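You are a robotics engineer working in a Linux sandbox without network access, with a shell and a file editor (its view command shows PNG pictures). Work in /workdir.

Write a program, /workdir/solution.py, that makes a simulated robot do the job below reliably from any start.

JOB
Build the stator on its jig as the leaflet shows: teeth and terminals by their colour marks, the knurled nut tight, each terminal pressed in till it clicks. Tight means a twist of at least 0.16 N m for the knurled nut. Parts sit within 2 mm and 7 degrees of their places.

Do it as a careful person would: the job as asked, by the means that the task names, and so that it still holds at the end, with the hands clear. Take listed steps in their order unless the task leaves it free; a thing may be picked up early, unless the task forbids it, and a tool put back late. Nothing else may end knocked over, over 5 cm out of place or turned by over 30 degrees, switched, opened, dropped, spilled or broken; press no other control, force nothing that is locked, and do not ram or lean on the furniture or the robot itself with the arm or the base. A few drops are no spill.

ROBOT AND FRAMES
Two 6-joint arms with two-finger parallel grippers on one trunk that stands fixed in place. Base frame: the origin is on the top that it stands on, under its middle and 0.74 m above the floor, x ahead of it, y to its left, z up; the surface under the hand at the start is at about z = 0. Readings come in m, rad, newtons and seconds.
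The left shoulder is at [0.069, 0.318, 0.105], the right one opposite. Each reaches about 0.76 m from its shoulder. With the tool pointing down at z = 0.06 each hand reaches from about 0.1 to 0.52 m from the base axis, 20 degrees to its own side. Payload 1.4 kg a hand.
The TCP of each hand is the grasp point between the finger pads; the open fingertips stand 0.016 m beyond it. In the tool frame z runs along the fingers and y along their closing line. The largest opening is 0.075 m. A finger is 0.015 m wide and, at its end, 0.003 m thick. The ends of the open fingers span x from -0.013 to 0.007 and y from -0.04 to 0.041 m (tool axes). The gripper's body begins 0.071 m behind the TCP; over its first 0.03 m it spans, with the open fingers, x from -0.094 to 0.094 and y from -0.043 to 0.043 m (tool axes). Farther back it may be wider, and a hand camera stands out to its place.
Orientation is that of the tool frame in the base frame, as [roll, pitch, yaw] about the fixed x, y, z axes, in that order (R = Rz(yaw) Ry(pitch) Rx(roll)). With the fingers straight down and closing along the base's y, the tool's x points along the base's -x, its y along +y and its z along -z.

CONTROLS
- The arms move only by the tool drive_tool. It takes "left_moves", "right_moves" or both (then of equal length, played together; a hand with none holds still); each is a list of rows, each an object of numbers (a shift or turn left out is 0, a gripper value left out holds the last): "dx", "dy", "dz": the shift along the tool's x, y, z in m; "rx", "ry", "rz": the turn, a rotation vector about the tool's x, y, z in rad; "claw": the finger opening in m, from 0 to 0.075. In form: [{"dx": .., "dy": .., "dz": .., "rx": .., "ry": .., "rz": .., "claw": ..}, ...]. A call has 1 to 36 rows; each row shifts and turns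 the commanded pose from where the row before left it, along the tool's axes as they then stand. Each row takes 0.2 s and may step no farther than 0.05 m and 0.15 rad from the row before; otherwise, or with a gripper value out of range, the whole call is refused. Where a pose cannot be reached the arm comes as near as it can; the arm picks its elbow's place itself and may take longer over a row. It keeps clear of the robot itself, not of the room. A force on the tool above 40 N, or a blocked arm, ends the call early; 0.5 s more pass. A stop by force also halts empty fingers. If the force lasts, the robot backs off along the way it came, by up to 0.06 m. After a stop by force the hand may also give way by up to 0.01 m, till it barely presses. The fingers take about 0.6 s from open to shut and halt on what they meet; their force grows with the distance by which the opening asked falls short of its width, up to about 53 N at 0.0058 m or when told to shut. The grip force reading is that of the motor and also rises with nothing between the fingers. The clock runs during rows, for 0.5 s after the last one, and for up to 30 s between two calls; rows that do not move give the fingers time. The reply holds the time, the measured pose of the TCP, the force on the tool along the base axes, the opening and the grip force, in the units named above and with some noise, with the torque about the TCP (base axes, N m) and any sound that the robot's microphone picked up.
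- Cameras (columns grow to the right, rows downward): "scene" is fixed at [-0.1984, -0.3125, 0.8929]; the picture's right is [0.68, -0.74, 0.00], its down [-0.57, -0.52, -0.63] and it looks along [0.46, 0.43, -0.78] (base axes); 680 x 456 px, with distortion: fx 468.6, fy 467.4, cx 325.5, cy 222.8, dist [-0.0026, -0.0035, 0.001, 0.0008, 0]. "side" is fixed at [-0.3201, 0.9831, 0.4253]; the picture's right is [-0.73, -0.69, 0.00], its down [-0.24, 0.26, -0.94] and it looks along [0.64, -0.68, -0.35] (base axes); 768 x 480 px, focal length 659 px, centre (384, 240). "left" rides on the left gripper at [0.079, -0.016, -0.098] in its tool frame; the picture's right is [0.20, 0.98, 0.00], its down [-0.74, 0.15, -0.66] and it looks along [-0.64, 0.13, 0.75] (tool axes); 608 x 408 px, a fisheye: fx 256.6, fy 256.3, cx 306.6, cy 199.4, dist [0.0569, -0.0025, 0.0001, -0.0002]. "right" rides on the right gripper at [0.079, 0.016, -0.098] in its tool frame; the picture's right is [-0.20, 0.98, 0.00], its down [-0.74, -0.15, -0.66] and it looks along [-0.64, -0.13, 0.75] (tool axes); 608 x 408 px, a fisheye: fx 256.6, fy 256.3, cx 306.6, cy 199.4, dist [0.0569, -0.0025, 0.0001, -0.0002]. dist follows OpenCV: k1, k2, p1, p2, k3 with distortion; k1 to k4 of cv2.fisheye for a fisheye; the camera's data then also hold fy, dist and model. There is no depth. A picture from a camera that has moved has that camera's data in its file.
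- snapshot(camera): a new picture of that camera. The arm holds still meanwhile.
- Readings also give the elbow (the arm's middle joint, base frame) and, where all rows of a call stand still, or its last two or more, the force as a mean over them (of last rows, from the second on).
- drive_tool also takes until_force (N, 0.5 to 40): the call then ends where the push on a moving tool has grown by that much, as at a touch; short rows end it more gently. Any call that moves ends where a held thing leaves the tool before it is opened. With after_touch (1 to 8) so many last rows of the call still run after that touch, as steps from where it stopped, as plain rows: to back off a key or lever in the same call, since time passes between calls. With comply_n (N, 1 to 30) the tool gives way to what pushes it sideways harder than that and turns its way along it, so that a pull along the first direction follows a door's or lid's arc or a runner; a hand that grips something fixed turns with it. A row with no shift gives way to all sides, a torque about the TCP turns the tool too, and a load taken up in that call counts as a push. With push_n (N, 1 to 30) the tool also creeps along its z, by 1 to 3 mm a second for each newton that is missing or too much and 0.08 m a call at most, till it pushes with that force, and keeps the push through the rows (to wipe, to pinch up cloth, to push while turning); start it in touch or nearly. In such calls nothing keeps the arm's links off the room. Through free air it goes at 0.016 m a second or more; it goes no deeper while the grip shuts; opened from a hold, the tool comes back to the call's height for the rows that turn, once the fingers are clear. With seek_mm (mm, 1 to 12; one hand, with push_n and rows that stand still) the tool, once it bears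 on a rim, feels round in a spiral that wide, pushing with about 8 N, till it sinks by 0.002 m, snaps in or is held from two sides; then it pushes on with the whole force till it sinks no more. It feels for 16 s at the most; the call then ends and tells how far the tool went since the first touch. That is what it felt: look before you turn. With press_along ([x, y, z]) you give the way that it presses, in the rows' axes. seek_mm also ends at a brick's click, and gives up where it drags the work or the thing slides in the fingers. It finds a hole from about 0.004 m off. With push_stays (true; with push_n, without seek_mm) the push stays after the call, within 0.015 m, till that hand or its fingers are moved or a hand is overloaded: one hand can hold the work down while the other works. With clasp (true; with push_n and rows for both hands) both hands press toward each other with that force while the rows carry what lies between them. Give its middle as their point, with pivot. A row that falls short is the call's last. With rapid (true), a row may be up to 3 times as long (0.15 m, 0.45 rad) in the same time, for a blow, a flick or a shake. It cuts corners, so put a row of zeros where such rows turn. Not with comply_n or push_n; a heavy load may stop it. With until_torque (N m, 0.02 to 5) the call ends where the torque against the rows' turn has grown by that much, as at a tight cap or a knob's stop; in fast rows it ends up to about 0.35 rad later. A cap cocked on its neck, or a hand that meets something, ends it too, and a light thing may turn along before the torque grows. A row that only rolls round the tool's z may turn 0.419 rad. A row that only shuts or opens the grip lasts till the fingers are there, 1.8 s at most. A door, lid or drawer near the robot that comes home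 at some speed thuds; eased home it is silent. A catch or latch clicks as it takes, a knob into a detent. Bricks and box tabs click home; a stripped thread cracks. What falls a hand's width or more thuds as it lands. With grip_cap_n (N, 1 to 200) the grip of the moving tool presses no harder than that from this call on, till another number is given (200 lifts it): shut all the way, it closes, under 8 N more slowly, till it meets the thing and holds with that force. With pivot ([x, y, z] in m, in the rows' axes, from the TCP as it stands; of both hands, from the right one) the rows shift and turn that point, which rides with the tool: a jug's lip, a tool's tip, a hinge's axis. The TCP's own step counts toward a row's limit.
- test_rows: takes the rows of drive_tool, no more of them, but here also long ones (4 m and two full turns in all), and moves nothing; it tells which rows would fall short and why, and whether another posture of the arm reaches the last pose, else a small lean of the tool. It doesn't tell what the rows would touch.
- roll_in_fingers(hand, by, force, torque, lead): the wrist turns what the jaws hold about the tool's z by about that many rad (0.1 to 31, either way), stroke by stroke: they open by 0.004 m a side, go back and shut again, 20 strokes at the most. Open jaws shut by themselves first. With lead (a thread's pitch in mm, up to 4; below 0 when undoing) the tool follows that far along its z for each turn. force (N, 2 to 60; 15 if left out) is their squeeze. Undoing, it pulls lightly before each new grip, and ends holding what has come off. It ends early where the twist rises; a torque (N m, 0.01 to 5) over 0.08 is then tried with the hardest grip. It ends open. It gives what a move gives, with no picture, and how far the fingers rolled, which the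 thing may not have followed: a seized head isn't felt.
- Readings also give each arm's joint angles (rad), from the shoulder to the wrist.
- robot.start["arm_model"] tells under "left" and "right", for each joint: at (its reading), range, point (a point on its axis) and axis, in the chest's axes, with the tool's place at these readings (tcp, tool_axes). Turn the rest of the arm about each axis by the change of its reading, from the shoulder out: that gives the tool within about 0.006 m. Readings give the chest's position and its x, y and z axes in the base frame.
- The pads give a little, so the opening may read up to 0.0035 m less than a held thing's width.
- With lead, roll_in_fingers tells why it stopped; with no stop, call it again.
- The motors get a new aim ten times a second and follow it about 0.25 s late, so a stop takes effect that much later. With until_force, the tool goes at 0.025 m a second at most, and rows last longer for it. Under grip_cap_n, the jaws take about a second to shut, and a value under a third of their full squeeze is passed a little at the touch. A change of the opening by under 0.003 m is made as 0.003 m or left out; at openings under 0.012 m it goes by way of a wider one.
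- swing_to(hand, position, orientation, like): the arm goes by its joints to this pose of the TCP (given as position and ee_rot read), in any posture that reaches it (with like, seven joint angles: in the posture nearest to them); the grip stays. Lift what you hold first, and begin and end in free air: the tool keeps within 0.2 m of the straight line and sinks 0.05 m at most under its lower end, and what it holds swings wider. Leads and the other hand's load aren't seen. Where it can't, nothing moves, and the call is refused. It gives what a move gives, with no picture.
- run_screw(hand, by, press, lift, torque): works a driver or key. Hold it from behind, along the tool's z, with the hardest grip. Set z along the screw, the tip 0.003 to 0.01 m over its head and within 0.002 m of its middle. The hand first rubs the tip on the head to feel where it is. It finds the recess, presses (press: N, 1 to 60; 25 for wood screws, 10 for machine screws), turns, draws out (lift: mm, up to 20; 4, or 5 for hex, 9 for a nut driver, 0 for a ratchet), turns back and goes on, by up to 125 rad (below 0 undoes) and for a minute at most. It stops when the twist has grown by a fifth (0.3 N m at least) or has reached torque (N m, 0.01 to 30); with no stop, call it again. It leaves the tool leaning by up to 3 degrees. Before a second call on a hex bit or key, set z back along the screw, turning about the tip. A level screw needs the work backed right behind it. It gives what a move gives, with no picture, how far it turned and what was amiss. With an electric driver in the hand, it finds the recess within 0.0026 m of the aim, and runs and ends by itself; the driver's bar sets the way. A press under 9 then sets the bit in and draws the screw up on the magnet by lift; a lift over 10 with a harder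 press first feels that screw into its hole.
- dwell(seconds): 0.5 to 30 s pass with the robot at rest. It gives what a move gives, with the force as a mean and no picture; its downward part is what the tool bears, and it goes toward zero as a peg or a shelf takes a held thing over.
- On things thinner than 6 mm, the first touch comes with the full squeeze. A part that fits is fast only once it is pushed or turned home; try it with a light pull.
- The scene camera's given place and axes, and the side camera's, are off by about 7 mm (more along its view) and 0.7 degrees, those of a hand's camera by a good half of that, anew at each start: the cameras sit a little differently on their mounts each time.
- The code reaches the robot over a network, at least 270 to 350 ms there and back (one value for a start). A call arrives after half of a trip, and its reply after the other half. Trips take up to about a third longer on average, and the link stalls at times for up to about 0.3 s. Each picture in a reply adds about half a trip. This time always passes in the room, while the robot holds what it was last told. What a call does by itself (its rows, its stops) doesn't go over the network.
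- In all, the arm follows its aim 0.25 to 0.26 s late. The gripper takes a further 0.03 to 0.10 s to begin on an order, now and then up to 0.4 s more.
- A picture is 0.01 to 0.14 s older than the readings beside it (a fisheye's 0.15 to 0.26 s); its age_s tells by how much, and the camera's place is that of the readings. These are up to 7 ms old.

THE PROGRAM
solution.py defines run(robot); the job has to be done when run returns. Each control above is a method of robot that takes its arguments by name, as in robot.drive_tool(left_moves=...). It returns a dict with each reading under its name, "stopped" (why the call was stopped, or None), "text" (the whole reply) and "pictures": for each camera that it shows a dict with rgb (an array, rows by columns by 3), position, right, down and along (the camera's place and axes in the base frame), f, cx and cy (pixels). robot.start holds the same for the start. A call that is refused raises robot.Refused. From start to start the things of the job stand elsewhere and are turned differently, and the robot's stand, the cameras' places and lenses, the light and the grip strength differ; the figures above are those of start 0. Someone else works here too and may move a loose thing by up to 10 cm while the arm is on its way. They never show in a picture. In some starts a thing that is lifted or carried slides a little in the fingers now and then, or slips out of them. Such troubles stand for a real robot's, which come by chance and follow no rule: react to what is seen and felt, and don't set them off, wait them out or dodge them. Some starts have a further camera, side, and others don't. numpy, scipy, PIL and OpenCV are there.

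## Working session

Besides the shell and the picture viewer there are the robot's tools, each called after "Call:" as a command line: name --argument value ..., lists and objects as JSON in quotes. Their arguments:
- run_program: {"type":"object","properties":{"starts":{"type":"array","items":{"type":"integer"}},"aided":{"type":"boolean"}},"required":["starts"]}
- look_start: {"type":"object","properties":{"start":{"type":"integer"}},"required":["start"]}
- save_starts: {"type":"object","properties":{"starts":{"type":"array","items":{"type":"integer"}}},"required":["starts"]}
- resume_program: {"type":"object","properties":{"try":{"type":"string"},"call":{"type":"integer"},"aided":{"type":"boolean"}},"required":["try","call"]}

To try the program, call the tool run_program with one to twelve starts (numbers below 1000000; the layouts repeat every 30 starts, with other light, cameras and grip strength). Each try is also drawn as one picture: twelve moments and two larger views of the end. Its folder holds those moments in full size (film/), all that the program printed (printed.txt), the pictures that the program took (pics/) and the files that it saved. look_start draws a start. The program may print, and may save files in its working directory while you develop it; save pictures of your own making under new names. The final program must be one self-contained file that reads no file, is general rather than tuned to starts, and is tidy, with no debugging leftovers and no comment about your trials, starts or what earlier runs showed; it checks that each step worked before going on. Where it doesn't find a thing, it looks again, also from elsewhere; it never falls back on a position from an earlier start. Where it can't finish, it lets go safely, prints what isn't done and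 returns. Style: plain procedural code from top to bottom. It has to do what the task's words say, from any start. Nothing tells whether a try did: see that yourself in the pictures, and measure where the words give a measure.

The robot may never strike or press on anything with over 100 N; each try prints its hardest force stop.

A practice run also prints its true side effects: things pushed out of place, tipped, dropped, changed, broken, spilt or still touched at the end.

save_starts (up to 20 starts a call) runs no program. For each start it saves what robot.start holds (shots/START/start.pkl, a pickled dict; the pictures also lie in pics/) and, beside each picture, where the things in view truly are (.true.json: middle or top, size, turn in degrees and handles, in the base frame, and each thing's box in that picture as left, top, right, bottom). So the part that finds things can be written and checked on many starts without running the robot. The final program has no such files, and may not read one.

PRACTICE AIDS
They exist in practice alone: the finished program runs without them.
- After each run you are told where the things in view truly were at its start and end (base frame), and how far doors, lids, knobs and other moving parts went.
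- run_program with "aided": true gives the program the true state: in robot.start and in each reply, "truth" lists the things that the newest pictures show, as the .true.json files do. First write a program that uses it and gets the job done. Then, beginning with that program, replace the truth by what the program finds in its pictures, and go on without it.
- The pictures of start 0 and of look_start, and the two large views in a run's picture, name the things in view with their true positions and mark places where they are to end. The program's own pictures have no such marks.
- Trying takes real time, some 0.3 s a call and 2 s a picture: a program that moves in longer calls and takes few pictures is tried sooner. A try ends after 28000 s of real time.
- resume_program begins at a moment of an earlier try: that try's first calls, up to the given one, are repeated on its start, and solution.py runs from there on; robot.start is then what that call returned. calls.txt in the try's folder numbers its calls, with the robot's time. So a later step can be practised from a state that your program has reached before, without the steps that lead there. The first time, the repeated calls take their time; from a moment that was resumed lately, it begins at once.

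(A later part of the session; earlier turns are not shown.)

View /workdir/v/h.png

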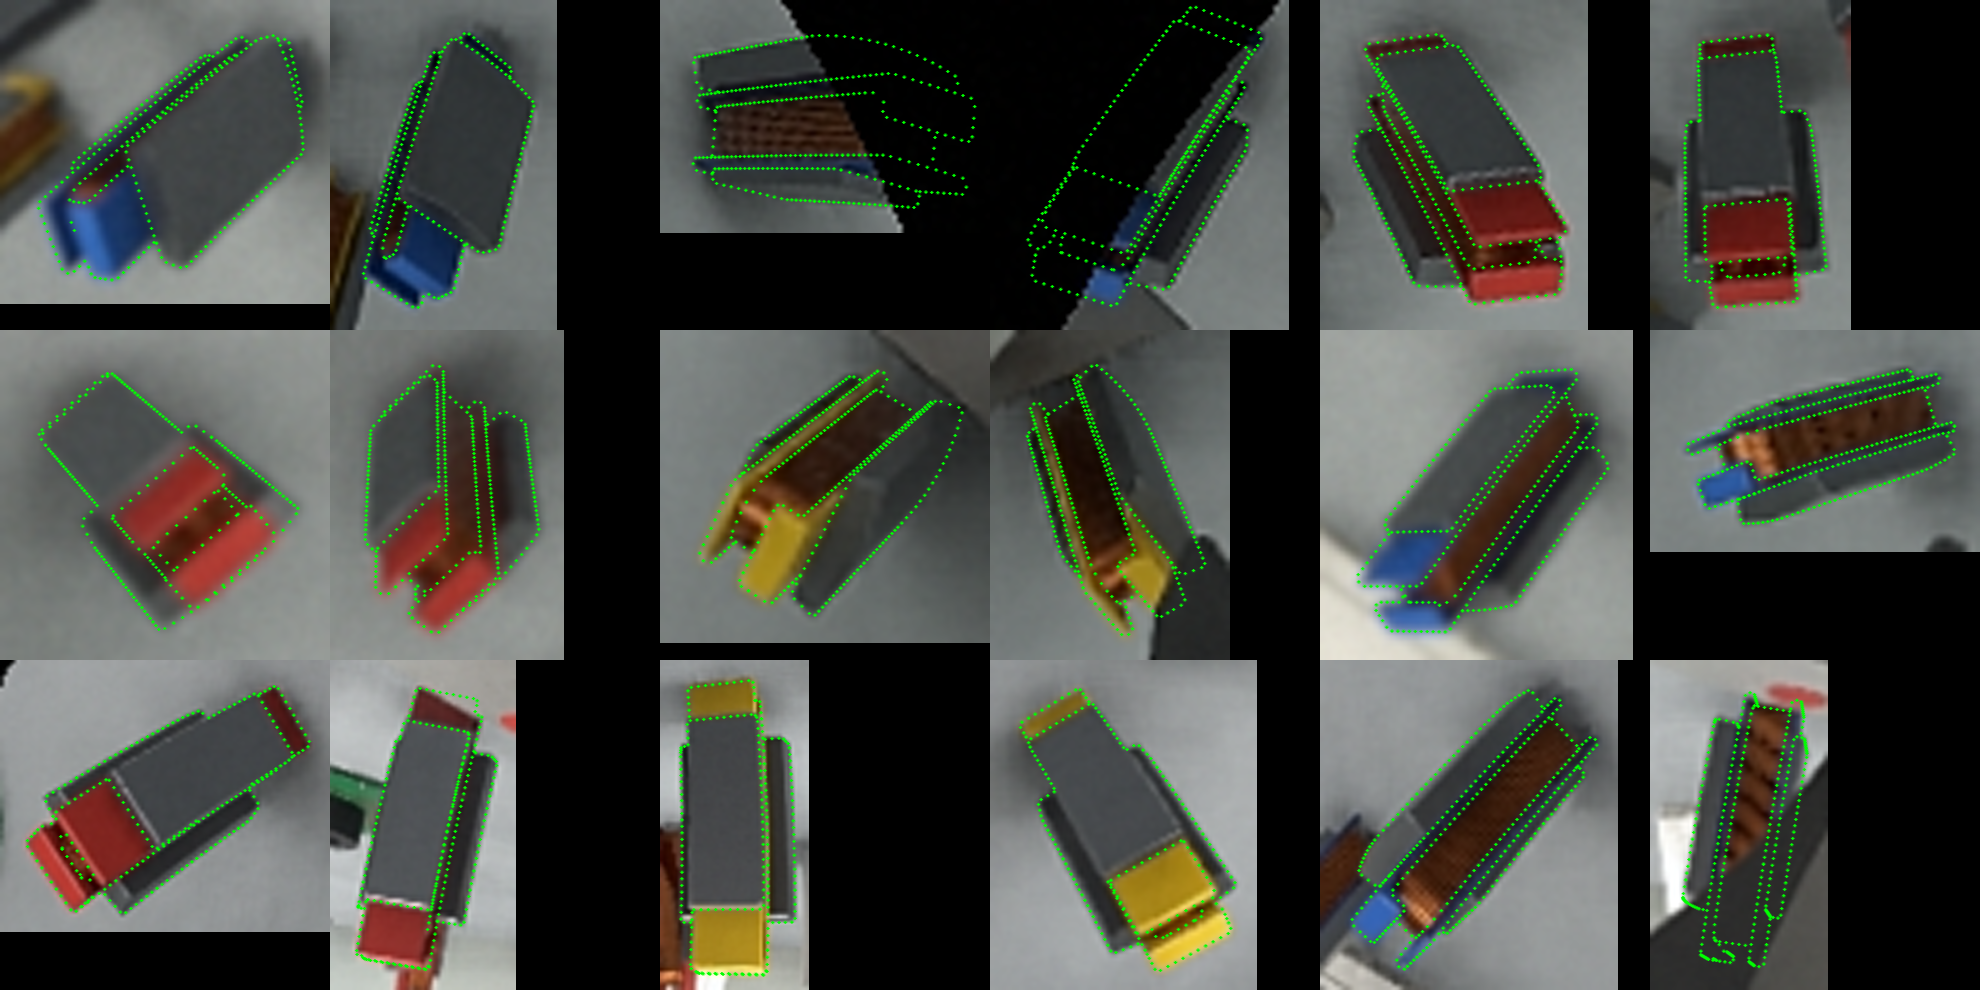

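```bash
cd /workdir && ls . dev runs && cat dev/base.py && cat dev/cam.py && cat dev/dots.py
```

```text
.:
dev
mont.py
mt.py
pics
runs
shots
solution.py
start0
t1.py
t10.py
t11.py
t12.py
t2.py
t3.py
t4.py
t5.py
t6.py
t7.py
t8.py
t9.py
v

dev:
base.py
cam.py
dots.py
e1.py
e2.py
e3.py
e4.py
fit.py

runs:
002_start1
004_start0
005_start2
006_start0
007_start0
import numpy as np, cv2, pickle, time, os
from scipy.spatial.transform import Rotation as Rot
np.set_printoptions(precision=4, suppress=True, linewidth=200)
DOWN = np.diag([-1.0, 1.0, -1.0])
def rz(a): return Rot.from_rotvec([0,0,a]).as_matrix()
def ry(a): return Rot.from_rotvec([0,a,0]).as_matrix()
def rx(a): return Rot.from_rotvec([a,0,0]).as_matrix()
def pose_of(r,h): return np.array(r[h+'_position']), Rot.from_euler('xyz', r[h+'_ee_rot']).as_matrix()
LOG=[]
def log(kind,**k):
    LOG.append(dict(kind=kind,**k))
def save():
    pickle.dump(LOG,open('log.pkl','wb'))
def rows_between(p0,R0,p1,R1,step=0.04,turn=0.14,n=None):
    w=Rot.from_matrix(R0.T@R1).as_rotvec()
    if n is None: n=max(1,int(np.ceil(max(np.linalg.norm(p1-p0)/step,np.linalg.norm(w)/turn))))
    rows=[];R=R0
    for i in range(n):
        d=R.T@(p1-p0)/n
        rows.append(dict(dx=d[0],dy=d[1],dz=d[2],rx=w[0]/n,ry=w[1]/n,rz=w[2]/n))
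        R=R@Rot.from_rotvec(w/n).as_matrix()
    return [{k:float(v) for k,v in r.items()} for r in rows]
SIDE={'left':1.0,'right':-1.0}
QLO=np.array([-2.583,-1.536,0.035,-1.536,0.035,-2.059]); QHI=np.array([3.019,2.059,3.054,1.536,3.107,2.059])
WT=np.array([0.044,0,0.1662])
def fk(h,q,links=False):
    s=SIDE[h]
    R1=rz(-s*q[0]); p2=np.array([0.06,0.3*s,0.105])+R1@[0.02,0,0]
    R2=R1@ry(q[1]); p3=p2+R2@[0,0,0.264]
    R3=R2@ry(q[2]-np.pi/2); p4=p3+R3@[0.245,0,0.06]
    R4=R3@ry(q[3]-np.pi/2); w=p4+R4@[0,0,-0.074]
    R=R4@rx(s*(q[4]-np.pi/2))@rz(s*q[5])@DOWN
    p=w+R@WT
    return (p,R,p2,p3,p4,w) if links else (p,R)
def ik(h,p,R):
    s=SIDE[h]; w=p-R@WT-[0.06,0.3*s,0.105]
    a=np.arctan2(w[1],w[0]); M=rz(-a)@R@DOWN
    phi=np.arctan2(M[0,2],M[2,2]); b=-np.arcsin(np.clip(M[1,2],-1,1)); c=np.arctan2(M[1,0],M[1,1])
    r=np.hypot(w[0],w[1])-0.02+0.074*np.sin(phi); z=w[2]+0.074*np.cos(phi)
    L1,L2=0.264,np.hypot(0.245,0.06); d=np.hypot(r,z)
    if d>=L1+L2-1e-4: return None
    q2=np.arctan2(r,z)-np.arccos((L1**2+d*d-L2**2)/(2*L1*d))
    e=np.arccos(np.clip((d*d-L1**2-L2**2)/(2*L1*L2),-1,1))
    q3=e+np.arctan2(0.06,0.245)
    return np.array([-s*a,q2,q3,phi+np.pi-q2-q3,s*b+np.pi/2,s*c])
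def margin(h,p,R):
    q=ik(h,np.asarray(p,float),R)
    return -1 if q is None else min((q-QLO).min(),(QHI-q).min())
def joints(r,h): return np.array(r[h+'_joint angles'])[[0,1,3,4,5,6]]
CAMP={'left':np.array([0.0787,-0.0161,-0.0977]),'right':np.array([0.0787,0.0161,-0.0977])}
CMD={}
def init(robot):
    for h in SIDE: CMD[h]=pose_of(robot.start,h)
def row_of(p0,R0,p1,R1):
    d=R0.T@(p1-p0); w=Rot.from_matrix(R0.T@R1).as_rotvec()
    return dict(zip(('dx','dy','dz','rx','ry','rz'),map(float,(*d,*w))))
def goq(robot,h,p1,R1,claw=None,step=0.045,turn=0.14,pad=1):
    p0,R0=CMD[h]; p1=np.array(p1,float)
    q0,q1=ik(h,p0,R0),ik(h,p1,R1)
    n=1
    while True:
        P=[(p0,R0)]+[fk(h,q0+(q1-q0)*(i+1)/n) for i in range(n)]
        rows=[row_of(*P[i],*P[i+1]) for i in range(n)]
        v=np.array([list(r.values()) for r in rows])
        if np.linalg.norm(v[:,:3],axis=1).max()<step and np.linalg.norm(v[:,3:],axis=1).max()<turn: break
        n+=1
    if claw is not None: rows[0]['claw']=claw
    rows+=[dict(dx=0.0)]*pad
    for i in range(0,len(rows),36): r=robot.drive_tool(**{h+'_moves':rows[i:i+36]})
    CMD[h]=(p1,R1)
    log('move',h=h,r=r,p=p1,R=R1)
    if r['stopped'] or 'out of reach' in r['text']: print(r['text'])
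    return r
def snap(robot,h,r,**k):
    s=robot.snapshot(camera=h); log('snap',h=h,r=r,s=s,cmd=CMD.get(h),**k); return s
import numpy as np, cv2, json
def cam_of(p):
    R=np.array([p['right'],p['down'],p['along']],float).T
    u,_,vt=np.linalg.svd(R); R=u@vt
    return dict(R=R,p=np.array(p['position'],float),f=p['f'],fy=p.get('fy',p['f']),cx=p['cx'],cy=p['cy'],dist=np.array(p.get('dist',[0,0,0,0,0]),float),model=p.get('model','radial'))
def proj_c(c,X):
    X=np.asarray(X,float)
    if c['model']=='fisheye':
        r=np.hypot(X[...,0],X[...,1])+1e-12; th=np.arctan2(r,X[...,2]); k=c['dist']; t2=th*th
        d=th*(1+t2*(k[0]+t2*(k[1]+t2*(k[2]+t2*k[3]))))/r
        x,y=X[...,0]*d,X[...,1]*d
    else:
        x,y=X[...,0]/X[...,2],X[...,1]/X[...,2]; k=c['dist']; r2=x*x+y*y
        s=1+r2*(k[0]+r2*(k[1]+r2*k[4]))
        x,y=x*s+2*k[2]*x*y+k[3]*(r2+2*x*x), y*s+k[2]*(r2+2*y*y)+2*k[3]*x*y
    return np.stack([c['f']*x+c['cx'],c['fy']*y+c['cy']],-1)
def proj(c,P): return proj_c(c,(np.asarray(P,float)-c['p'])@c['R'])
def ray_c(c,uv):
    uv=np.asarray(uv,float); x=(uv[...,0]-c['cx'])/c['f']; y=(uv[...,1]-c['cy'])/c['fy']; k=c['dist']
    if c['model']=='fisheye':
        d=np.hypot(x,y)+1e-12; th=d.copy()
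        for _ in range(8):
            t2=th*th; th=d/(1+t2*(k[0]+t2*(k[1]+t2*(k[2]+t2*k[3]))))
        return np.stack([x/d*np.sin(th),y/d*np.sin(th),np.cos(th)],-1)
    x0,y0=x,y
    for _ in range(6):
        r2=x*x+y*y; s=1+r2*(k[0]+r2*(k[1]+r2*k[4]))
        x,y=(x0-2*k[2]*x*y-k[3]*(r2+2*x*x))/s,(y0-k[2]*(r2+2*y*y)-2*k[3]*x*y)/s
    v=np.stack([x,y,np.ones_like(x)],-1); return v/np.linalg.norm(v,axis=-1,keepdims=True)
def ray(c,uv): return ray_c(c,uv)@c['R'].T
def onplane(c,uv,z):
    d=ray(c,uv); return c['p']+d*((z-c['p'][2])/d[...,2])[...,None]
def loadpic(path):
    p=json.load(open(path[:-4]+'.json')); return cv2.imread(path), cam_of(p)
def look(im,c,uv,fov,n=600,up=None):
    z=ray_c(c,uv)
    d=np.array([0,1.,0]) if up is None else -c['R'].T@np.array(up,float)
    x=np.cross(d,z); x/=np.linalg.norm(x); y=np.cross(z,x)
    g=np.linspace(-1,1,n)*np.tan(np.radians(fov/2))
    X=z+g[None,:,None]*x+g[:,None,None]*y
    m=proj_c(c,X).astype(np.float32)
    return cv2.remap(im,m[...,0],m[...,1],cv2.INTER_LANCZOS4)
import sys; sys.path.insert(0,'/workdir/dev')
from base import *
from cam import *
from scipy.optimize import least_squares
DOTC=[1,2,2,0,0,1,1,2,2,0,0,1]
ANG=np.radians(15+30*np.arange(12))
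def colours(rgb):
    f=rgb.astype(np.float32); r,g,b=f[...,0],f[...,1],f[...,2]; s=f.max(-1)+15
    return [(r-np.maximum(g,b)-np.abs(g-b))/s,(np.minimum(r,g)-b-np.abs(r-g)*0.5)/s,(b-r)/s]
def blobs(rgb):
    out=[]
    for k,m in enumerate(colours(rgb)):
        n,lab,st,ce=cv2.connectedComponentsWithStats((m>(0.15,0.15,0.3)[k]).astype(np.uint8))
        for i in range(1,n):
            x,y,w,h,a=st[i]
            if 6<a<700 and a>0.55*w*h and x>1 and y>1 and x+w<607 and y+h<407:
                sub=m[y-2:y+h+2,x-2:x+w+2]; wt=np.clip(sub/np.percentile(sub[lab[y-2:y+h+2,x-2:x+w+2]==i],80)*1.6-0.3,0,1)
                yy,xx=np.mgrid[y-2:y+h+2,x-2:x+w+2][:,:wt.shape[0],:wt.shape[1]]
                out.append((k,(wt*xx).sum()/wt.sum(),(wt*yy).sum()/wt.sum(),wt.sum()))
    return np.array(out).reshape(-1,4)
def moved(c,x):
    c=dict(c); c['R']=Rot.from_rotvec(x[:3]).as_matrix()@c['R']; c['p']=c['p']+x[3:6]; return c
def match(rgb,c,J,rad=0.0665):
    B=blobs(rgb)
    D=np.stack([rad*np.cos(ANG),rad*np.sin(ANG),0*ANG],1)
    P=onplane(c,B[:,1:3],J[2])
    V=np.array([P[i]-D[j] for i in range(len(B)) for j in range(12) if DOTC[j]==B[i,0]])
    V=V[np.linalg.norm(V-J,axis=1)<0.06]
    if len(V)<5: return None
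    cnt=np.exp(-((V[:,None]-V[None])**2).sum(-1)/0.008**2).sum(1); C=V[cnt.argmax()]
    x=np.r_[0,0,0,J-C]
    for tol in (10,6,3,1.5):
        U=proj(moved(c,x),J+D); d=np.linalg.norm(U[:,None]-B[None,:,1:3],axis=2)+1e3*(np.array(DOTC)[:,None]!=B[None,:,0])
        ok=d.min(1)<tol; uv=B[d.argmin(1),1:3]
        if ok.sum()<6: return None
        s=least_squares(lambda x:(proj(moved(c,x),J+D[ok])-uv[ok]).ravel(),x,loss='soft_l1',f_scale=0.5); x=s.x
    return ok,uv,moved(c,x),np.sqrt(np.mean(s.fun**2)),B[d.argmin(1),3]
if __name__=='__main__':
    L=pickle.load(open(sys.argv[1]+'/log.pkl','rb')); J=np.array([0.28,0.015,0.02]); out=[]
    for e in L:
        if e['kind']!='snap': continue
        h=e['h']; p=e['s']['pictures'][h]; c=cam_of(p); m=match(p['rgb'],c,J)
        if m is None: print(h,'none'); continue
        ok,uv,c2,rms,ar=m; pt,Rt=pose_of(e['r'],h); dR=c2['R']@c['R'].T
        print(h,ok.sum(),round(rms,2),'rot(tool)',np.degrees(Rt.T@Rot.from_matrix(dR).as_rotvec()).round(2),'tcp',((c2['p']+dR@(pt-c['p'])-pt)*1000).round(1),'q',joints(e['r'],h).round(2),'cmd',((pt-e['cmd'][0])*1000).round(1))
        out.append(dict(h=h,ok=ok,uv=uv,c=c,c2=c2,q=joints(e['r'],h),r=e['r'],cmd=e['cmd'],rgb=p['rgb']))
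    pickle.dump(out,open(sys.argv[1]+'/dots.pkl','wb'))
```

```bash
cd /workdir && cat dev/fit.py && cat dev/e4.py && cat t11.py t12.py mt.py 2>/dev/null || (cat dev/t11.py dev/t12.py dev/mt.py)
```

```text
import sys; sys.path.insert(0,'/workdir/dev')
from base import *
from cam import *
STEEL,COPPER,RED,YELLOW,BLUE,DARK,GREEN,BRASS,NONE=range(9)
TINT=np.array([[100,100,100],[125,62,28],[190,45,40],[205,165,40],[40,85,185],[40,40,40],[30,110,55],[160,115,40],[140,140,140]],float)
def prism(poly,z0,z1,mat,axes=(0,1,2),step=0.0015,counts=None):
    poly=np.array(poly,float); n=len(poly); nx=np.roll(poly,-1,0); t=nx-poly
    if np.sum(poly[:,0]*nx[:,1]-poly[:,1]*nx[:,0])<0: return prism(poly[::-1],z0,z1,mat,axes,step,counts)
    L=np.linalg.norm(t,axis=1); N=np.c_[t[:,1]/L,-t[:,0]/L,np.zeros(n)]; Z=np.array([0,0,1.0])
    planes=np.r_[np.c_[N,(N[:,:2]*poly).sum(1)],[[0,0,1,z1],[0,0,-1,-z0]]]
    E=[]
    for i in range(n):
        E+=[(np.r_[poly[i],z0],np.r_[poly[i],z1],N[i-1],N[i]),(np.r_[poly[i],z0],np.r_[nx[i],z0],N[i],-Z),(np.r_[poly[i],z1],np.r_[nx[i],z1],N[i],Z)]
    S=[]; cn=[]
    for j,(a,b,n1,n2) in enumerate(E):
        l=np.linalg.norm(b-a); k=max(1,int(round(l/step))) if counts is None else counts[j]; cn.append(k)
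        S+=[(a+(b-a)*(i+0.5)/k,(b-a)/l,n1,n2) for i in range(k)]
    o=np.argsort(axes)
    return dict(planes=np.c_[planes[:,:3][:,o],planes[:,3]],S=np.array(S)[:,:,o],mat=mat,counts=cn)
def join(solids):
    F=max(len(s['planes']) for s in solids)
    pl=np.array([np.r_[s['planes'],np.repeat(s['planes'][:1],F-len(s['planes']),0)] for s in solids])
    return dict(planes=pl,S=np.concatenate([s['S'] for s in solids]),own=np.concatenate([np.full(len(s['S']),i) for i,s in enumerate(solids)]),mat=np.array([s['mat'] for s in solids]),solids=solids)
def cast(planes,C,D):
    den=np.einsum('sfk,nk->nsf',planes[...,:3],D); num=planes[...,3]-planes[...,:3]@C
    t=num/np.where(np.abs(den)<1e-12,1e-12,den)
    tin=np.where(den<0,t,0).max(2); tout=np.where(den>=0,t,np.inf).min(2)
    tin=np.where(tin<tout,tin,np.inf); i=tin.argmin(1); d=tin.min(1)
    return np.where(np.isfinite(d),i,-1),d
def outline(M,C):
    P,T,n1,n2=M['S'].transpose(1,0,2); V=P-C
    f1,f2=(V*n1).sum(1)<0,(V*n2).sum(1)<0; idx=np.nonzero(f1!=f2)[0]
    O=np.cross(T[idx],V[idx]); O/=np.linalg.norm(O,axis=1,keepdims=True); O*=np.sign((O*(n1+n2)[idx]).sum(1))[:,None]
    eps=0.0008*np.linalg.norm(V[idx],axis=1)[:,None]
    a,_=cast(M['planes'],C,V[idx]-eps*O*0.2); b,_=cast(M['planes'],C,V[idx]+eps*O*2)
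    ma=M['mat'][a]; mb=np.where(b<0,NONE,M['mat'][b]); ok=(a==M['own'][idx])&(ma!=mb)
    return idx[ok],O[ok],ma[ok],mb[ok]
def channels():
    W=np.zeros((9,9,3)); g=np.ones(3)/3**.5
    for a in range(9):
        for b in range(9):
            A,B=TINT[a]-TINT[a].mean(),TINT[b]-TINT[b].mean()
            if np.abs(A).sum()>1 and np.abs(B).sum()>1 and COPPER in (a,b) and a!=b and BLUE not in (a,b):
                w=np.cross(g,TINT[COPPER]); w*=np.sign(w@(A-B))
            else: w=A-B
            if np.linalg.norm(w)>1: W[a,b]=w/np.linalg.norm(w)
    return W
CH=channels()
def profiles(img,c,P,O,ma,mb,rng,step=0.25):
    u=proj(c,P); n=proj(c,P+1e-4*O)-u; n/=np.linalg.norm(n,axis=1,keepdims=True)
    s=np.arange(-rng-0.75,rng+0.76,step); m=(u[:,None]+s[None,:,None]*n[:,None]).astype(np.float32)
    I=cv2.remap(img,m[...,0],m[...,1],cv2.INTER_CUBIC,borderMode=cv2.BORDER_REPLICATE); k=int(round(1.5/step))
    G=I[:,:-k]-I[:,k:]; w=CH[ma,mb]; grey=np.abs(w).sum(1)==0
    r=np.where(grey[:,None],np.abs(G.mean(2))*0.8,np.maximum((G*w[:,None]).sum(2),0))
    r[(u[:,0]<3)|(u[:,0]>img.shape[1]-4)|(u[:,1]<3)|(u[:,1]>img.shape[0]-4)]=0
    return u,n,s[k//2:-k//2],r
def peaks(s,r,sig):
    sc=r*np.exp(-0.5*(s/sig)**2); pk=np.zeros_like(r,bool); pk[:,1:-1]=(r[:,1:-1]>=r[:,:-2])&(r[:,1:-1]>r[:,2:])
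    i=np.clip((sc*pk).argmax(1),1,len(s)-2); j=np.arange(len(r)); a,b,c=r[j,i-1],r[j,i],r[j,i+1]
    off=s[i]+(s[1]-s[0])*np.clip(0.5*(a-c)/np.minimum(a-2*b+c,-1e-6),-1,1)
    return off,np.clip((b*pk[j,i]-3)/15,0,1)
def draw(img,c,P,ma=None,scale=6,pad=12,box=None):
    u=proj(c,P); 
    x0,y0=np.maximum(u.min(0)-pad,0).astype(int); x1,y1=np.minimum(u.max(0)+pad,[img.shape[1],img.shape[0]]).astype(int)
    if box: x0,y0,x1,y1=box
    if scale>20: scale=scale/max(x1-x0,y1-y0)
    im=cv2.resize(np.clip(img[y0:y1,x0:x1,::-1],0,255).astype(np.uint8),None,fx=scale,fy=scale,interpolation=cv2.INTER_CUBIC)
    for p in u: cv2.circle(im,tuple(np.round(((p-[x0,y0]+0.5)*scale-0.5)*16).astype(int)),16,(0,255,0),-1,cv2.LINE_AA,4)
    return im
def tooth(d,col,old=None):
    r0,r1,r2,r3,fl,hi,ho,hs,hb,hb2,z0,z1,H,capl,capt,cw,cz0,cz1,fl2,hs2=np.array(d)/1000
    arc=lambda r,h,n:[(np.sqrt(r*r-y*y),y) for y in np.linspace(-h,h,n)]
    box=lambda a,b,h:[(a,-h),(b,-h),(b,h),(a,h)]
    rr=0.004
    cp=[(s*(cw-rr+rr*np.cos(a)),z+e*(rr*np.sin(a)-rr)) for s,z,e,an in ((1,cz1,1,(0,.5,1,1.57)),(-1,cz1,1,(1.57,1,.5,0)),(-1,cz0,-1,(0,.5,1,1.57)),(1,cz0,-1,(1.57,1,.5,0))) for a in an]
    A=[([(r0,-hs),(r1,-hs2),(r1,hs2),(r0,hs)],z0,z1,STEEL),([(r2,-hb2)]+arc(r3,hb,7)+[(r2,hb2)],z0,z1,STEEL),(box(r1,r1+fl,hi),0,H,col),(box(r2-fl2,r2,ho),0,H,col),(box(r2-capl,r2-fl2,ho),H-capt,H,col),(cp,r1+fl,r2-fl2,COPPER,(1,2,0))]
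    return join([prism(*a,counts=old['solids'][i]['counts'] if old else None) for i,a in enumerate(A)])
TN='r0,r1,r2,r3,fl,hi,ho,hs,hb,hb2,z0,z1,H,capl,capt,cw,cz0,cz1,fl2,hs2'.split(',')
def aim(h,target,dist,az,tilt,roll=0.0,off=-0.25):
    R=rz(az)@ry(-tilt)@rz(roll)@DOWN
    d=R@np.array([off,0,1.0]); d/=np.linalg.norm(d)
    c=np.array(target)-d*dist
    return c-R@CAMP[h],R
def run(robot):
    init(robot)
    TT=[np.array(t['centre']) for t in robot.start['truth'] if 'tooth' in t['name'] or 'mandrel' in t['name']]
    def go(h,p,R,claw=None,pic=True,**k):
        m=margin(h,np.array(p),R)
        if m<0.01: print('skip',h,p,m); return
        r=goq(robot,h,p,R,claw=claw,pad=1)
        if pic: snap(robot,h,r,**k)
        return r
    go('right',[0.33,-0.3,0.17],ry(-0.1)@DOWN,pic=False)
    go('left',[0.25,0.55,0.2],rz(0.9)@ry(-0.3)@DOWN,pic=False)
    go('left',[0.3,0.3,0.22],ry(-0.3)@DOWN,pic=False)
    Rl=rz(-np.pi/2)@ry(-0.95)@DOWN
    go('left',[0.22,0.04,0.25],Rl,pic=False)
    for yaw,claw in ((0,0.013),(np.pi/2,0.03)):
        R=rz(yaw)@DOWN
        r=go('right',np.array([0.24,-0.09,0.33])+R@WT-[0,0,0.0],R,claw=claw,pic=False)
        snap(robot,'left',r,name='hand')
    go('left',[0.3,0.3,0.25],ry(-0.5)@DOWN,pic=False)
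    go('right',[0.33,-0.3,0.2],ry(-0.5)@DOWN,claw=0.075,pic=False)
    def shot(h,name,t,dist,tilt,off,daz=(0,)):
        az0=np.arctan2(t[1]-0.3*SIDE[h],t[0]-0.06)
        for da in daz:
            p,R=aim(h,t,dist,az0+da,tilt,off=off); c=p+R@CAMP[h]
            if min(np.hypot(*(c-x)[:2]) for x in TT)<0.05 and c[2]<0.11: print('near',name); continue
            if min(np.hypot(*(p-x)[:2]) for x in TT)<0.07 and p[2]<0.09: print('near tcp',name); continue
            if margin(h,p,R)<0.01: print('far',name); continue
            up=p+[0,0,max(0,0.135-min(c[2],p[2]))]
            if margin(h,up,R)<0.01: print('far up',name); continue
            go(h,up,R,pic=False); go(h,p,R,name=name); go(h,up,R,pic=False)
    for t in ((0.349,0.102),(0.341,0.345),(0.411,0.129),(0.455,0.284),(0.169,0.434),(0.156,0.506)):
        shot('left','tooth',(*t,0.03),0.1,0.8,-0.4,(-0.5,0.5))
    shot('left','mandrel',(0.448,0.461,0.045),0.14,0.8,-0.4)
    shot('left','sleeve',(0.381,0.62,0.015),0.16,0.7,-0.4)
    shot('left','sleeve',(0.381,0.62,0.015),0.19,0.1,-0.4)
    shot('left','jig',(0.285,0.235,0.02),0.11,0.7,-0.4)
    shot('left','jig',(0.285,0.235,0.02),0.16,0.0,-0.4,(0,0.8))
    go('left',[0.3,0.3,0.25],ry(-0.5)@DOWN,pic=False)
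    shot('right','board',(0.417,-0.02,0.01),0.11,0.8,-0.35,(-0.4,))
    shot('right','board',(0.417,-0.02,0.01),0.19,0.2,-0.35,(-0.4,))
    shot('right','nut',(0.341,-0.177,0.01),0.09,0.85,-0.3)
    shot('right','holder',(0.27,-0.135,0.01),0.11,0.8,-0.35)
    shot('right','term',(0.165,-0.035,0.005),0.08,0.8,-0.25)
    save()
import sys; sys.path.insert(0,'dev')
from fit import *
from dots import ANG,moved
from mt import montage
from scipy.optimize import least_squares
from dots import match
T=[];O=[]
for st,runs,J in ((2,['005_start2'],[0.28,0.022,0.022]),(0,['006_start0','007_start0'],[0.285,0.232,0.022])):
  J=np.array(J)
  T+=[dict(t,st=st) for t in json.load(open(f'shots/{st}/pics/000_scene.true.json'))['things'] if 'tooth' in t['name']]
  for run in runs:
    for e in pickle.load(open(f'runs/{run}/log.pkl','rb')):
        if e['kind']!='snap': continue
        p=list(e['s']['pictures'].values())[0]
        try: m=match(p['rgb'],cam_of(p),J,0.065)
        except Exception: m=None
        if m is None or m[0].sum()<9 or m[3]>0.15: continue
        o=dict(st=st,c3=m[2],img=p['rgb'].astype(np.float32),rgb=p['rgb'])
        m=cv2.morphologyEx((cv2.blur(o['rgb'],(3,3)).max(2)<62).astype(np.uint8),cv2.MORPH_OPEN,np.ones((13,13),np.uint8)); o['mask']=cv2.dilate(m,np.ones((5,5),np.uint8))
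        O.append(o)
d=np.array([30,32.8,45.2,51,1.3,7,7,7.5,13,12,7,47,61,6.5,2.5,7,1.5,55,1.3,8.0])
X=[np.array([*t['centre'][:2],0,np.radians(t['yaw'])]) for t in T]; col=[{'r':RED,'y':YELLOW,'b':BLUE}[t['name'][0]] for t in T]
def world(P,x): return (P-[0.041,0,0])@rz(x[3]).T+x[:3]
def obs(M,x,o,rng):
    c=o['c3']; R=rz(x[3]); i,Ov,ma,mb=outline(M,R.T@(c['p']-x[:3])+[0.041,0,0]); P=world(M['S'][i,0],x)
    u,n,s,r=profiles(o['img'],c,P,Ov@R.T,ma,mb,rng)
    ui=np.clip(u.round().astype(int),0,[607,407]); r[o['mask'][ui[:,1],ui[:,0]]>0]=0
    return i,u,n,s,r,ma,mb
V=[[o for o in O if o['st']==t['st'] and np.linalg.norm(o['c3']['p']-x[:3])<0.33 and (lambda u:(u[0]>40)&(u[0]<570)&(u[1]>15)&(u[1]<260))(proj(o['c3'],x[:3]+[0,0,0.03]))] for x,t in zip(X,T)]
print([len(v) for v in V])
for k,x in enumerate(X):
    if len(V[k])<3: continue
    M=tooth(d,col[k])
    g=np.stack(np.meshgrid(np.arange(-10,10.1,.7),np.arange(-10,10.1,.7),np.arange(-4,4.1,1.),[0],indexing='ij'),-1).reshape(-1,4)/1000; sc=0
    for o in V[k]:
        i,u,n,s,r,ma,mb=obs(M,x,o,20)
        Jx=np.stack([((proj(o['c3'],world(M['S'][i,0],x+e*1e-4))-u)*n).sum(1)/1e-4 for e in np.eye(4)],1)
        idx=np.clip(np.round((g@Jx.T-s[0])/0.25).astype(int),0,len(s)-1); sc=sc+np.minimum(r,25)[np.arange(len(r)),idx].sum(1)
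    X[k]=x+g[sc.argmax()]; print(k,g[sc.argmax()]*1000)
K=[k for k in range(len(X)) if len(V[k])>=3]; d0=d.copy()
for it,sig in enumerate((1.5,1,1,.8,.7,.6,.6,.6)):
    Ms={cl:tooth(d,cl) for cl in set(col)}; dS=[(tooth(d+e*0.01,RED,Ms[RED])['S'][:,0]-Ms[RED]['S'][:,0])/0.01 for e in np.eye(len(d))]
    A=[];b=[];W=[]; nv=len(d)+4*len(K)+2*sum(len(V[k]) for k in K); pos=len(d)+4*len(K)
    for a,k in enumerate(K):
        M=Ms[col[k]];x=X[k]
        for o in V[k]:
            i,u,n,s,r,ma,mb=obs(M,x,o,3); off,w=peaks(s,r,sig); P=M['S'][i,0]
            Jm=np.zeros((len(i),nv))
            for j,e in enumerate(np.eye(4)): Jm[:,len(d)+4*a+j]=((proj(o['c3'],world(P,x+e*1e-4))-u)*n).sum(1)/1e-4
            if it>1:
              for j in range(len(d)): Jm[:,j]=((proj(o['c3'],world(P+dS[j][i]*0.01,x))-u)*n).sum(1)/0.01
            Jm[:,pos:pos+2]=n; pos+=2
            A.append(Jm);b.append(off);W.append(w/(1+(off/(0.6*sig))**2))
    A=np.concatenate(A);b=np.concatenate(b);W=np.concatenate(W)
    pr=np.r_[np.full(len(d),0.5),np.full(4*len(K),1.0),np.full(nv-len(d)-4*len(K),5.)]; g0=np.zeros(nv); g0[:len(d)]=(d0-d)*0.5
    dx=np.linalg.solve(A.T@(A*W[:,None])+np.diag(pr),A.T@(W*b)+g0); d=d+dx[:len(d)]
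    for a,k in enumerate(K): X[k]=X[k]+dx[len(d)+4*a:][:4]
    print(it,np.sqrt((W*b*b).sum()/W.sum()).round(3),dict(zip(TN,d.round(2).tolist())) if it>5 else '')
for k in K: print(T[k]['centre'],T[k]['yaw'],((X[k][:3]-[*T[k]['centre'][:2],0])*1000).round(1),np.degrees(X[k][3]).round(1))
ims=[]
for k in K:
    for o in sorted(V[k],key=lambda o:np.linalg.norm(o['c3']['p']-X[k][:3]))[:2]:
        M=tooth(d,col[k]); i=obs(M,X[k],o,3)[0]; ims.append(draw(o['img'],o['c3'],world(M['S'][i,0],X[k]),scale=330,pad=6))
montage(ims[-18:],6,'v/h.png')
import sys; sys.path.insert(0,'dev')
from base import *
from cam import *
from dots import *
from mt import montage
L=pickle.load(open('runs/007_start0/log.pkl','rb'))
S=[e for e in L if e['kind']=='snap']
def ortho(rgb,c,o,ax,ay,xr,yr,res,grid=0.01,gam=1):
    xs=np.arange(*xr,res);ys=np.arange(*yr,res)
    P=o+xs[None,:,None]*np.array(ax)+ys[:,None,None]*np.array(ay)
    m=proj(c,P).astype(np.float32)
    im=cv2.remap(rgb[:,:,::-1],m[...,0],m[...,1],cv2.INTER_CUBIC)
    im=(255*(im/255.)**gam).astype(np.uint8)
    for x in np.arange(np.ceil(xr[0]/grid)*grid,xr[1],grid):
        for z in np.arange(np.ceil(yr[0]/grid)*grid,yr[1],grid):
            cv2.drawMarker(im,(int(round((x-xr[0])/res)),int(round((z-yr[0])/res))),(255,0,255) if abs(x)>1e-4 and abs(z)>1e-4 else (0,0,255),0,4)
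    return im
if __name__=='__main__':
  ims=[]
  for e,a in ((S[0],0),(S[1],1)):
    p=e['s']['pictures']['left'];c=cam_of(p);pt,Rt=pose_of(e['r'],'right')
    ims.append(ortho(p['rgb'],c,pt+(Rt[:,0]*-0.044 if a else 0),Rt[:,a],Rt[:,2],(-0.13,0.11) if a==0 else (-0.1,0.1),(-0.22,0.04),0.0003,gam=0.55))
  montage(ims,2,'v/h.png')
  ims=[]
  for e in S[3:6]:
    p=e['s']['pictures']['left'];c=cam_of(p);J=np.array([0.285,0.235,0.022])
    m=match(p['rgb'],c,J,0.065)
    if m is None: continue
    print(m[0].sum(),m[3])
    ims.append(ortho(p['rgb'],m[2],J,(0,-1,0),(-1,0,0),(-0.06,0.06),(-0.06,0.06),0.000125))
  montage(ims,2,'v/h2.png')
import sys,cv2,numpy as np,glob
def montage(ims,cols,out,scale=1):
    ims=[cv2.resize(i,None,fx=scale,fy=scale,interpolation=cv2.INTER_AREA if scale<1 else cv2.INTER_CUBIC) for i in ims]
    H=max(i.shape[0] for i in ims);W=max(i.shape[1] for i in ims)
    ims=[cv2.copyMakeBorder(i,0,H-i.shape[0],0,W-i.shape[1],0) for i in ims]
    while len(ims)%cols: ims.append(ims[0]*0)
    cv2.imwrite(out,np.vstack([np.hstack(ims[i:i+cols]) for i in range(0,len(ims),cols)]))
if __name__=='__main__':
    cols=int(sys.argv[1]);scale=float(sys.argv[2]);ims=[]
    for f in sys.argv[3:]:
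        im=cv2.imread(f);cv2.putText(im,f.split('/')[-1][:-4],(5,20),0,0.6,(0,255,255),2);ims.append(im)
    montage(ims,cols,'v/h.png',scale)
```

View /workdir/start0/pics/000_scene.png

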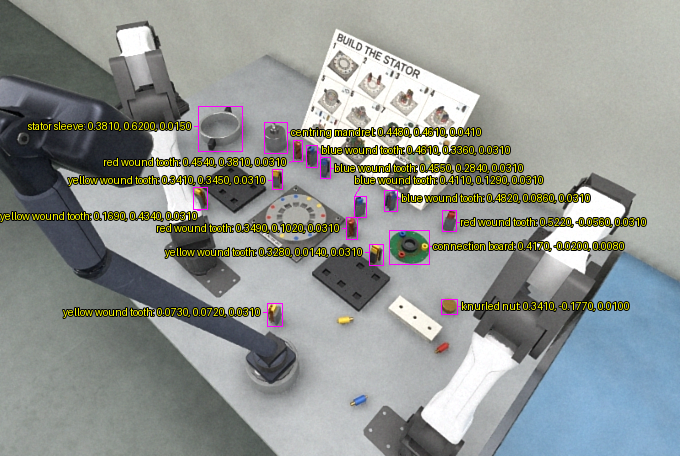

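```bash
cd /workdir && ls runs/007_start0/pics | grep png | tr '\n' ' '; ls runs/004_start0/pics | grep png | tr '\n' ' '; python3 mt.py 3 1 runs/007_start0/pics/{017,038,043,048,053,058}*.png; cat shots/0/pics/000_scene.true.json | head -c 1500
```

```text
000_left.png 000_right.png 000_scene.png 000_side.png 008_left.png 010_left.png 017_left.png 022_left.png 027_left.png 032_left.png 038_right.png 043_right.png 048_right.png 053_right.png 058_right.png 000_left.png 000_right.png 000_scene.png 000_side.png 003_left.png 007_left.png 009_left.png 011_left.png 014_left.png 016_left.png 018_left.png 021_left.png 023_left.png {"time_s": 0.0, "things": [{"name": "red wound tooth", "centre": [0.349, 0.102, 0.031], "size": [0.022, 0.026, 0.061], "yaw": -34.0, "tilt": 0, "foot_top_z": [0.0, 0.061], "box": [346, 217, 357, 239]}, {"name": "red wound tooth", "centre": [0.156, 0.506, 0.031], "size": [0.022, 0.026, 0.061], "yaw": -48.0, "tilt": 0, "foot_top_z": [0.0, 0.061]}, {"name": "yellow wound tooth", "centre": [0.073, 0.072, 0.031], "size": [0.022, 0.026, 0.061], "yaw": -67.0, "tilt": 0, "foot_top_z": [0.0, 0.061], "box": [267, 303, 282, 326]}, {"name": "yellow wound tooth", "centre": [0.341, 0.345, 0.031], "size": [0.022, 0.026, 0.061], "yaw": 34.0, "tilt": 0, "foot_top_z": [0.0, 0.061], "box": [272, 169, 282, 189]}, {"name": "blue wound tooth", "centre": [0.482, 0.086, 0.031], "size": [0.022, 0.026, 0.061], "yaw": 68.0, "tilt": 0, "foot_top_z": [0.0, 0.061], "box": [384, 190, 397, 211]}, {"name": "blue wound tooth", "centre": [0.455, 0.284, 0.031], "size": [0.022, 0.026, 0.061], "yaw": 31.0, "tilt": 0, "foot_top_z": [0.0, 0.061], "box": [320, 157, 330, 178]}, {"name": "red wound tooth", "centre": [0.454, 0.381, 0.031], "size": [0.022, 0.026, 0.061], "yaw": 131.0, "tilt": 0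, "foot_top_z": [0.0, 0.061], "box": [293, 140, 302, 161]}, {"name": "red wound tooth", "centre": [0.522, -0.056, 0.031], "size": [0.022, 0.026, 0.061], "yaw": -151.0, "tilt": 0, "foot_top_z": [0.0, 0.061], "box": [442, 210, 456, 231]}, {"name": "yellow wound tooth", "centre": [0.169, 0.434, 0.031], "size": [0.022, 0.026, 0.061], 
```

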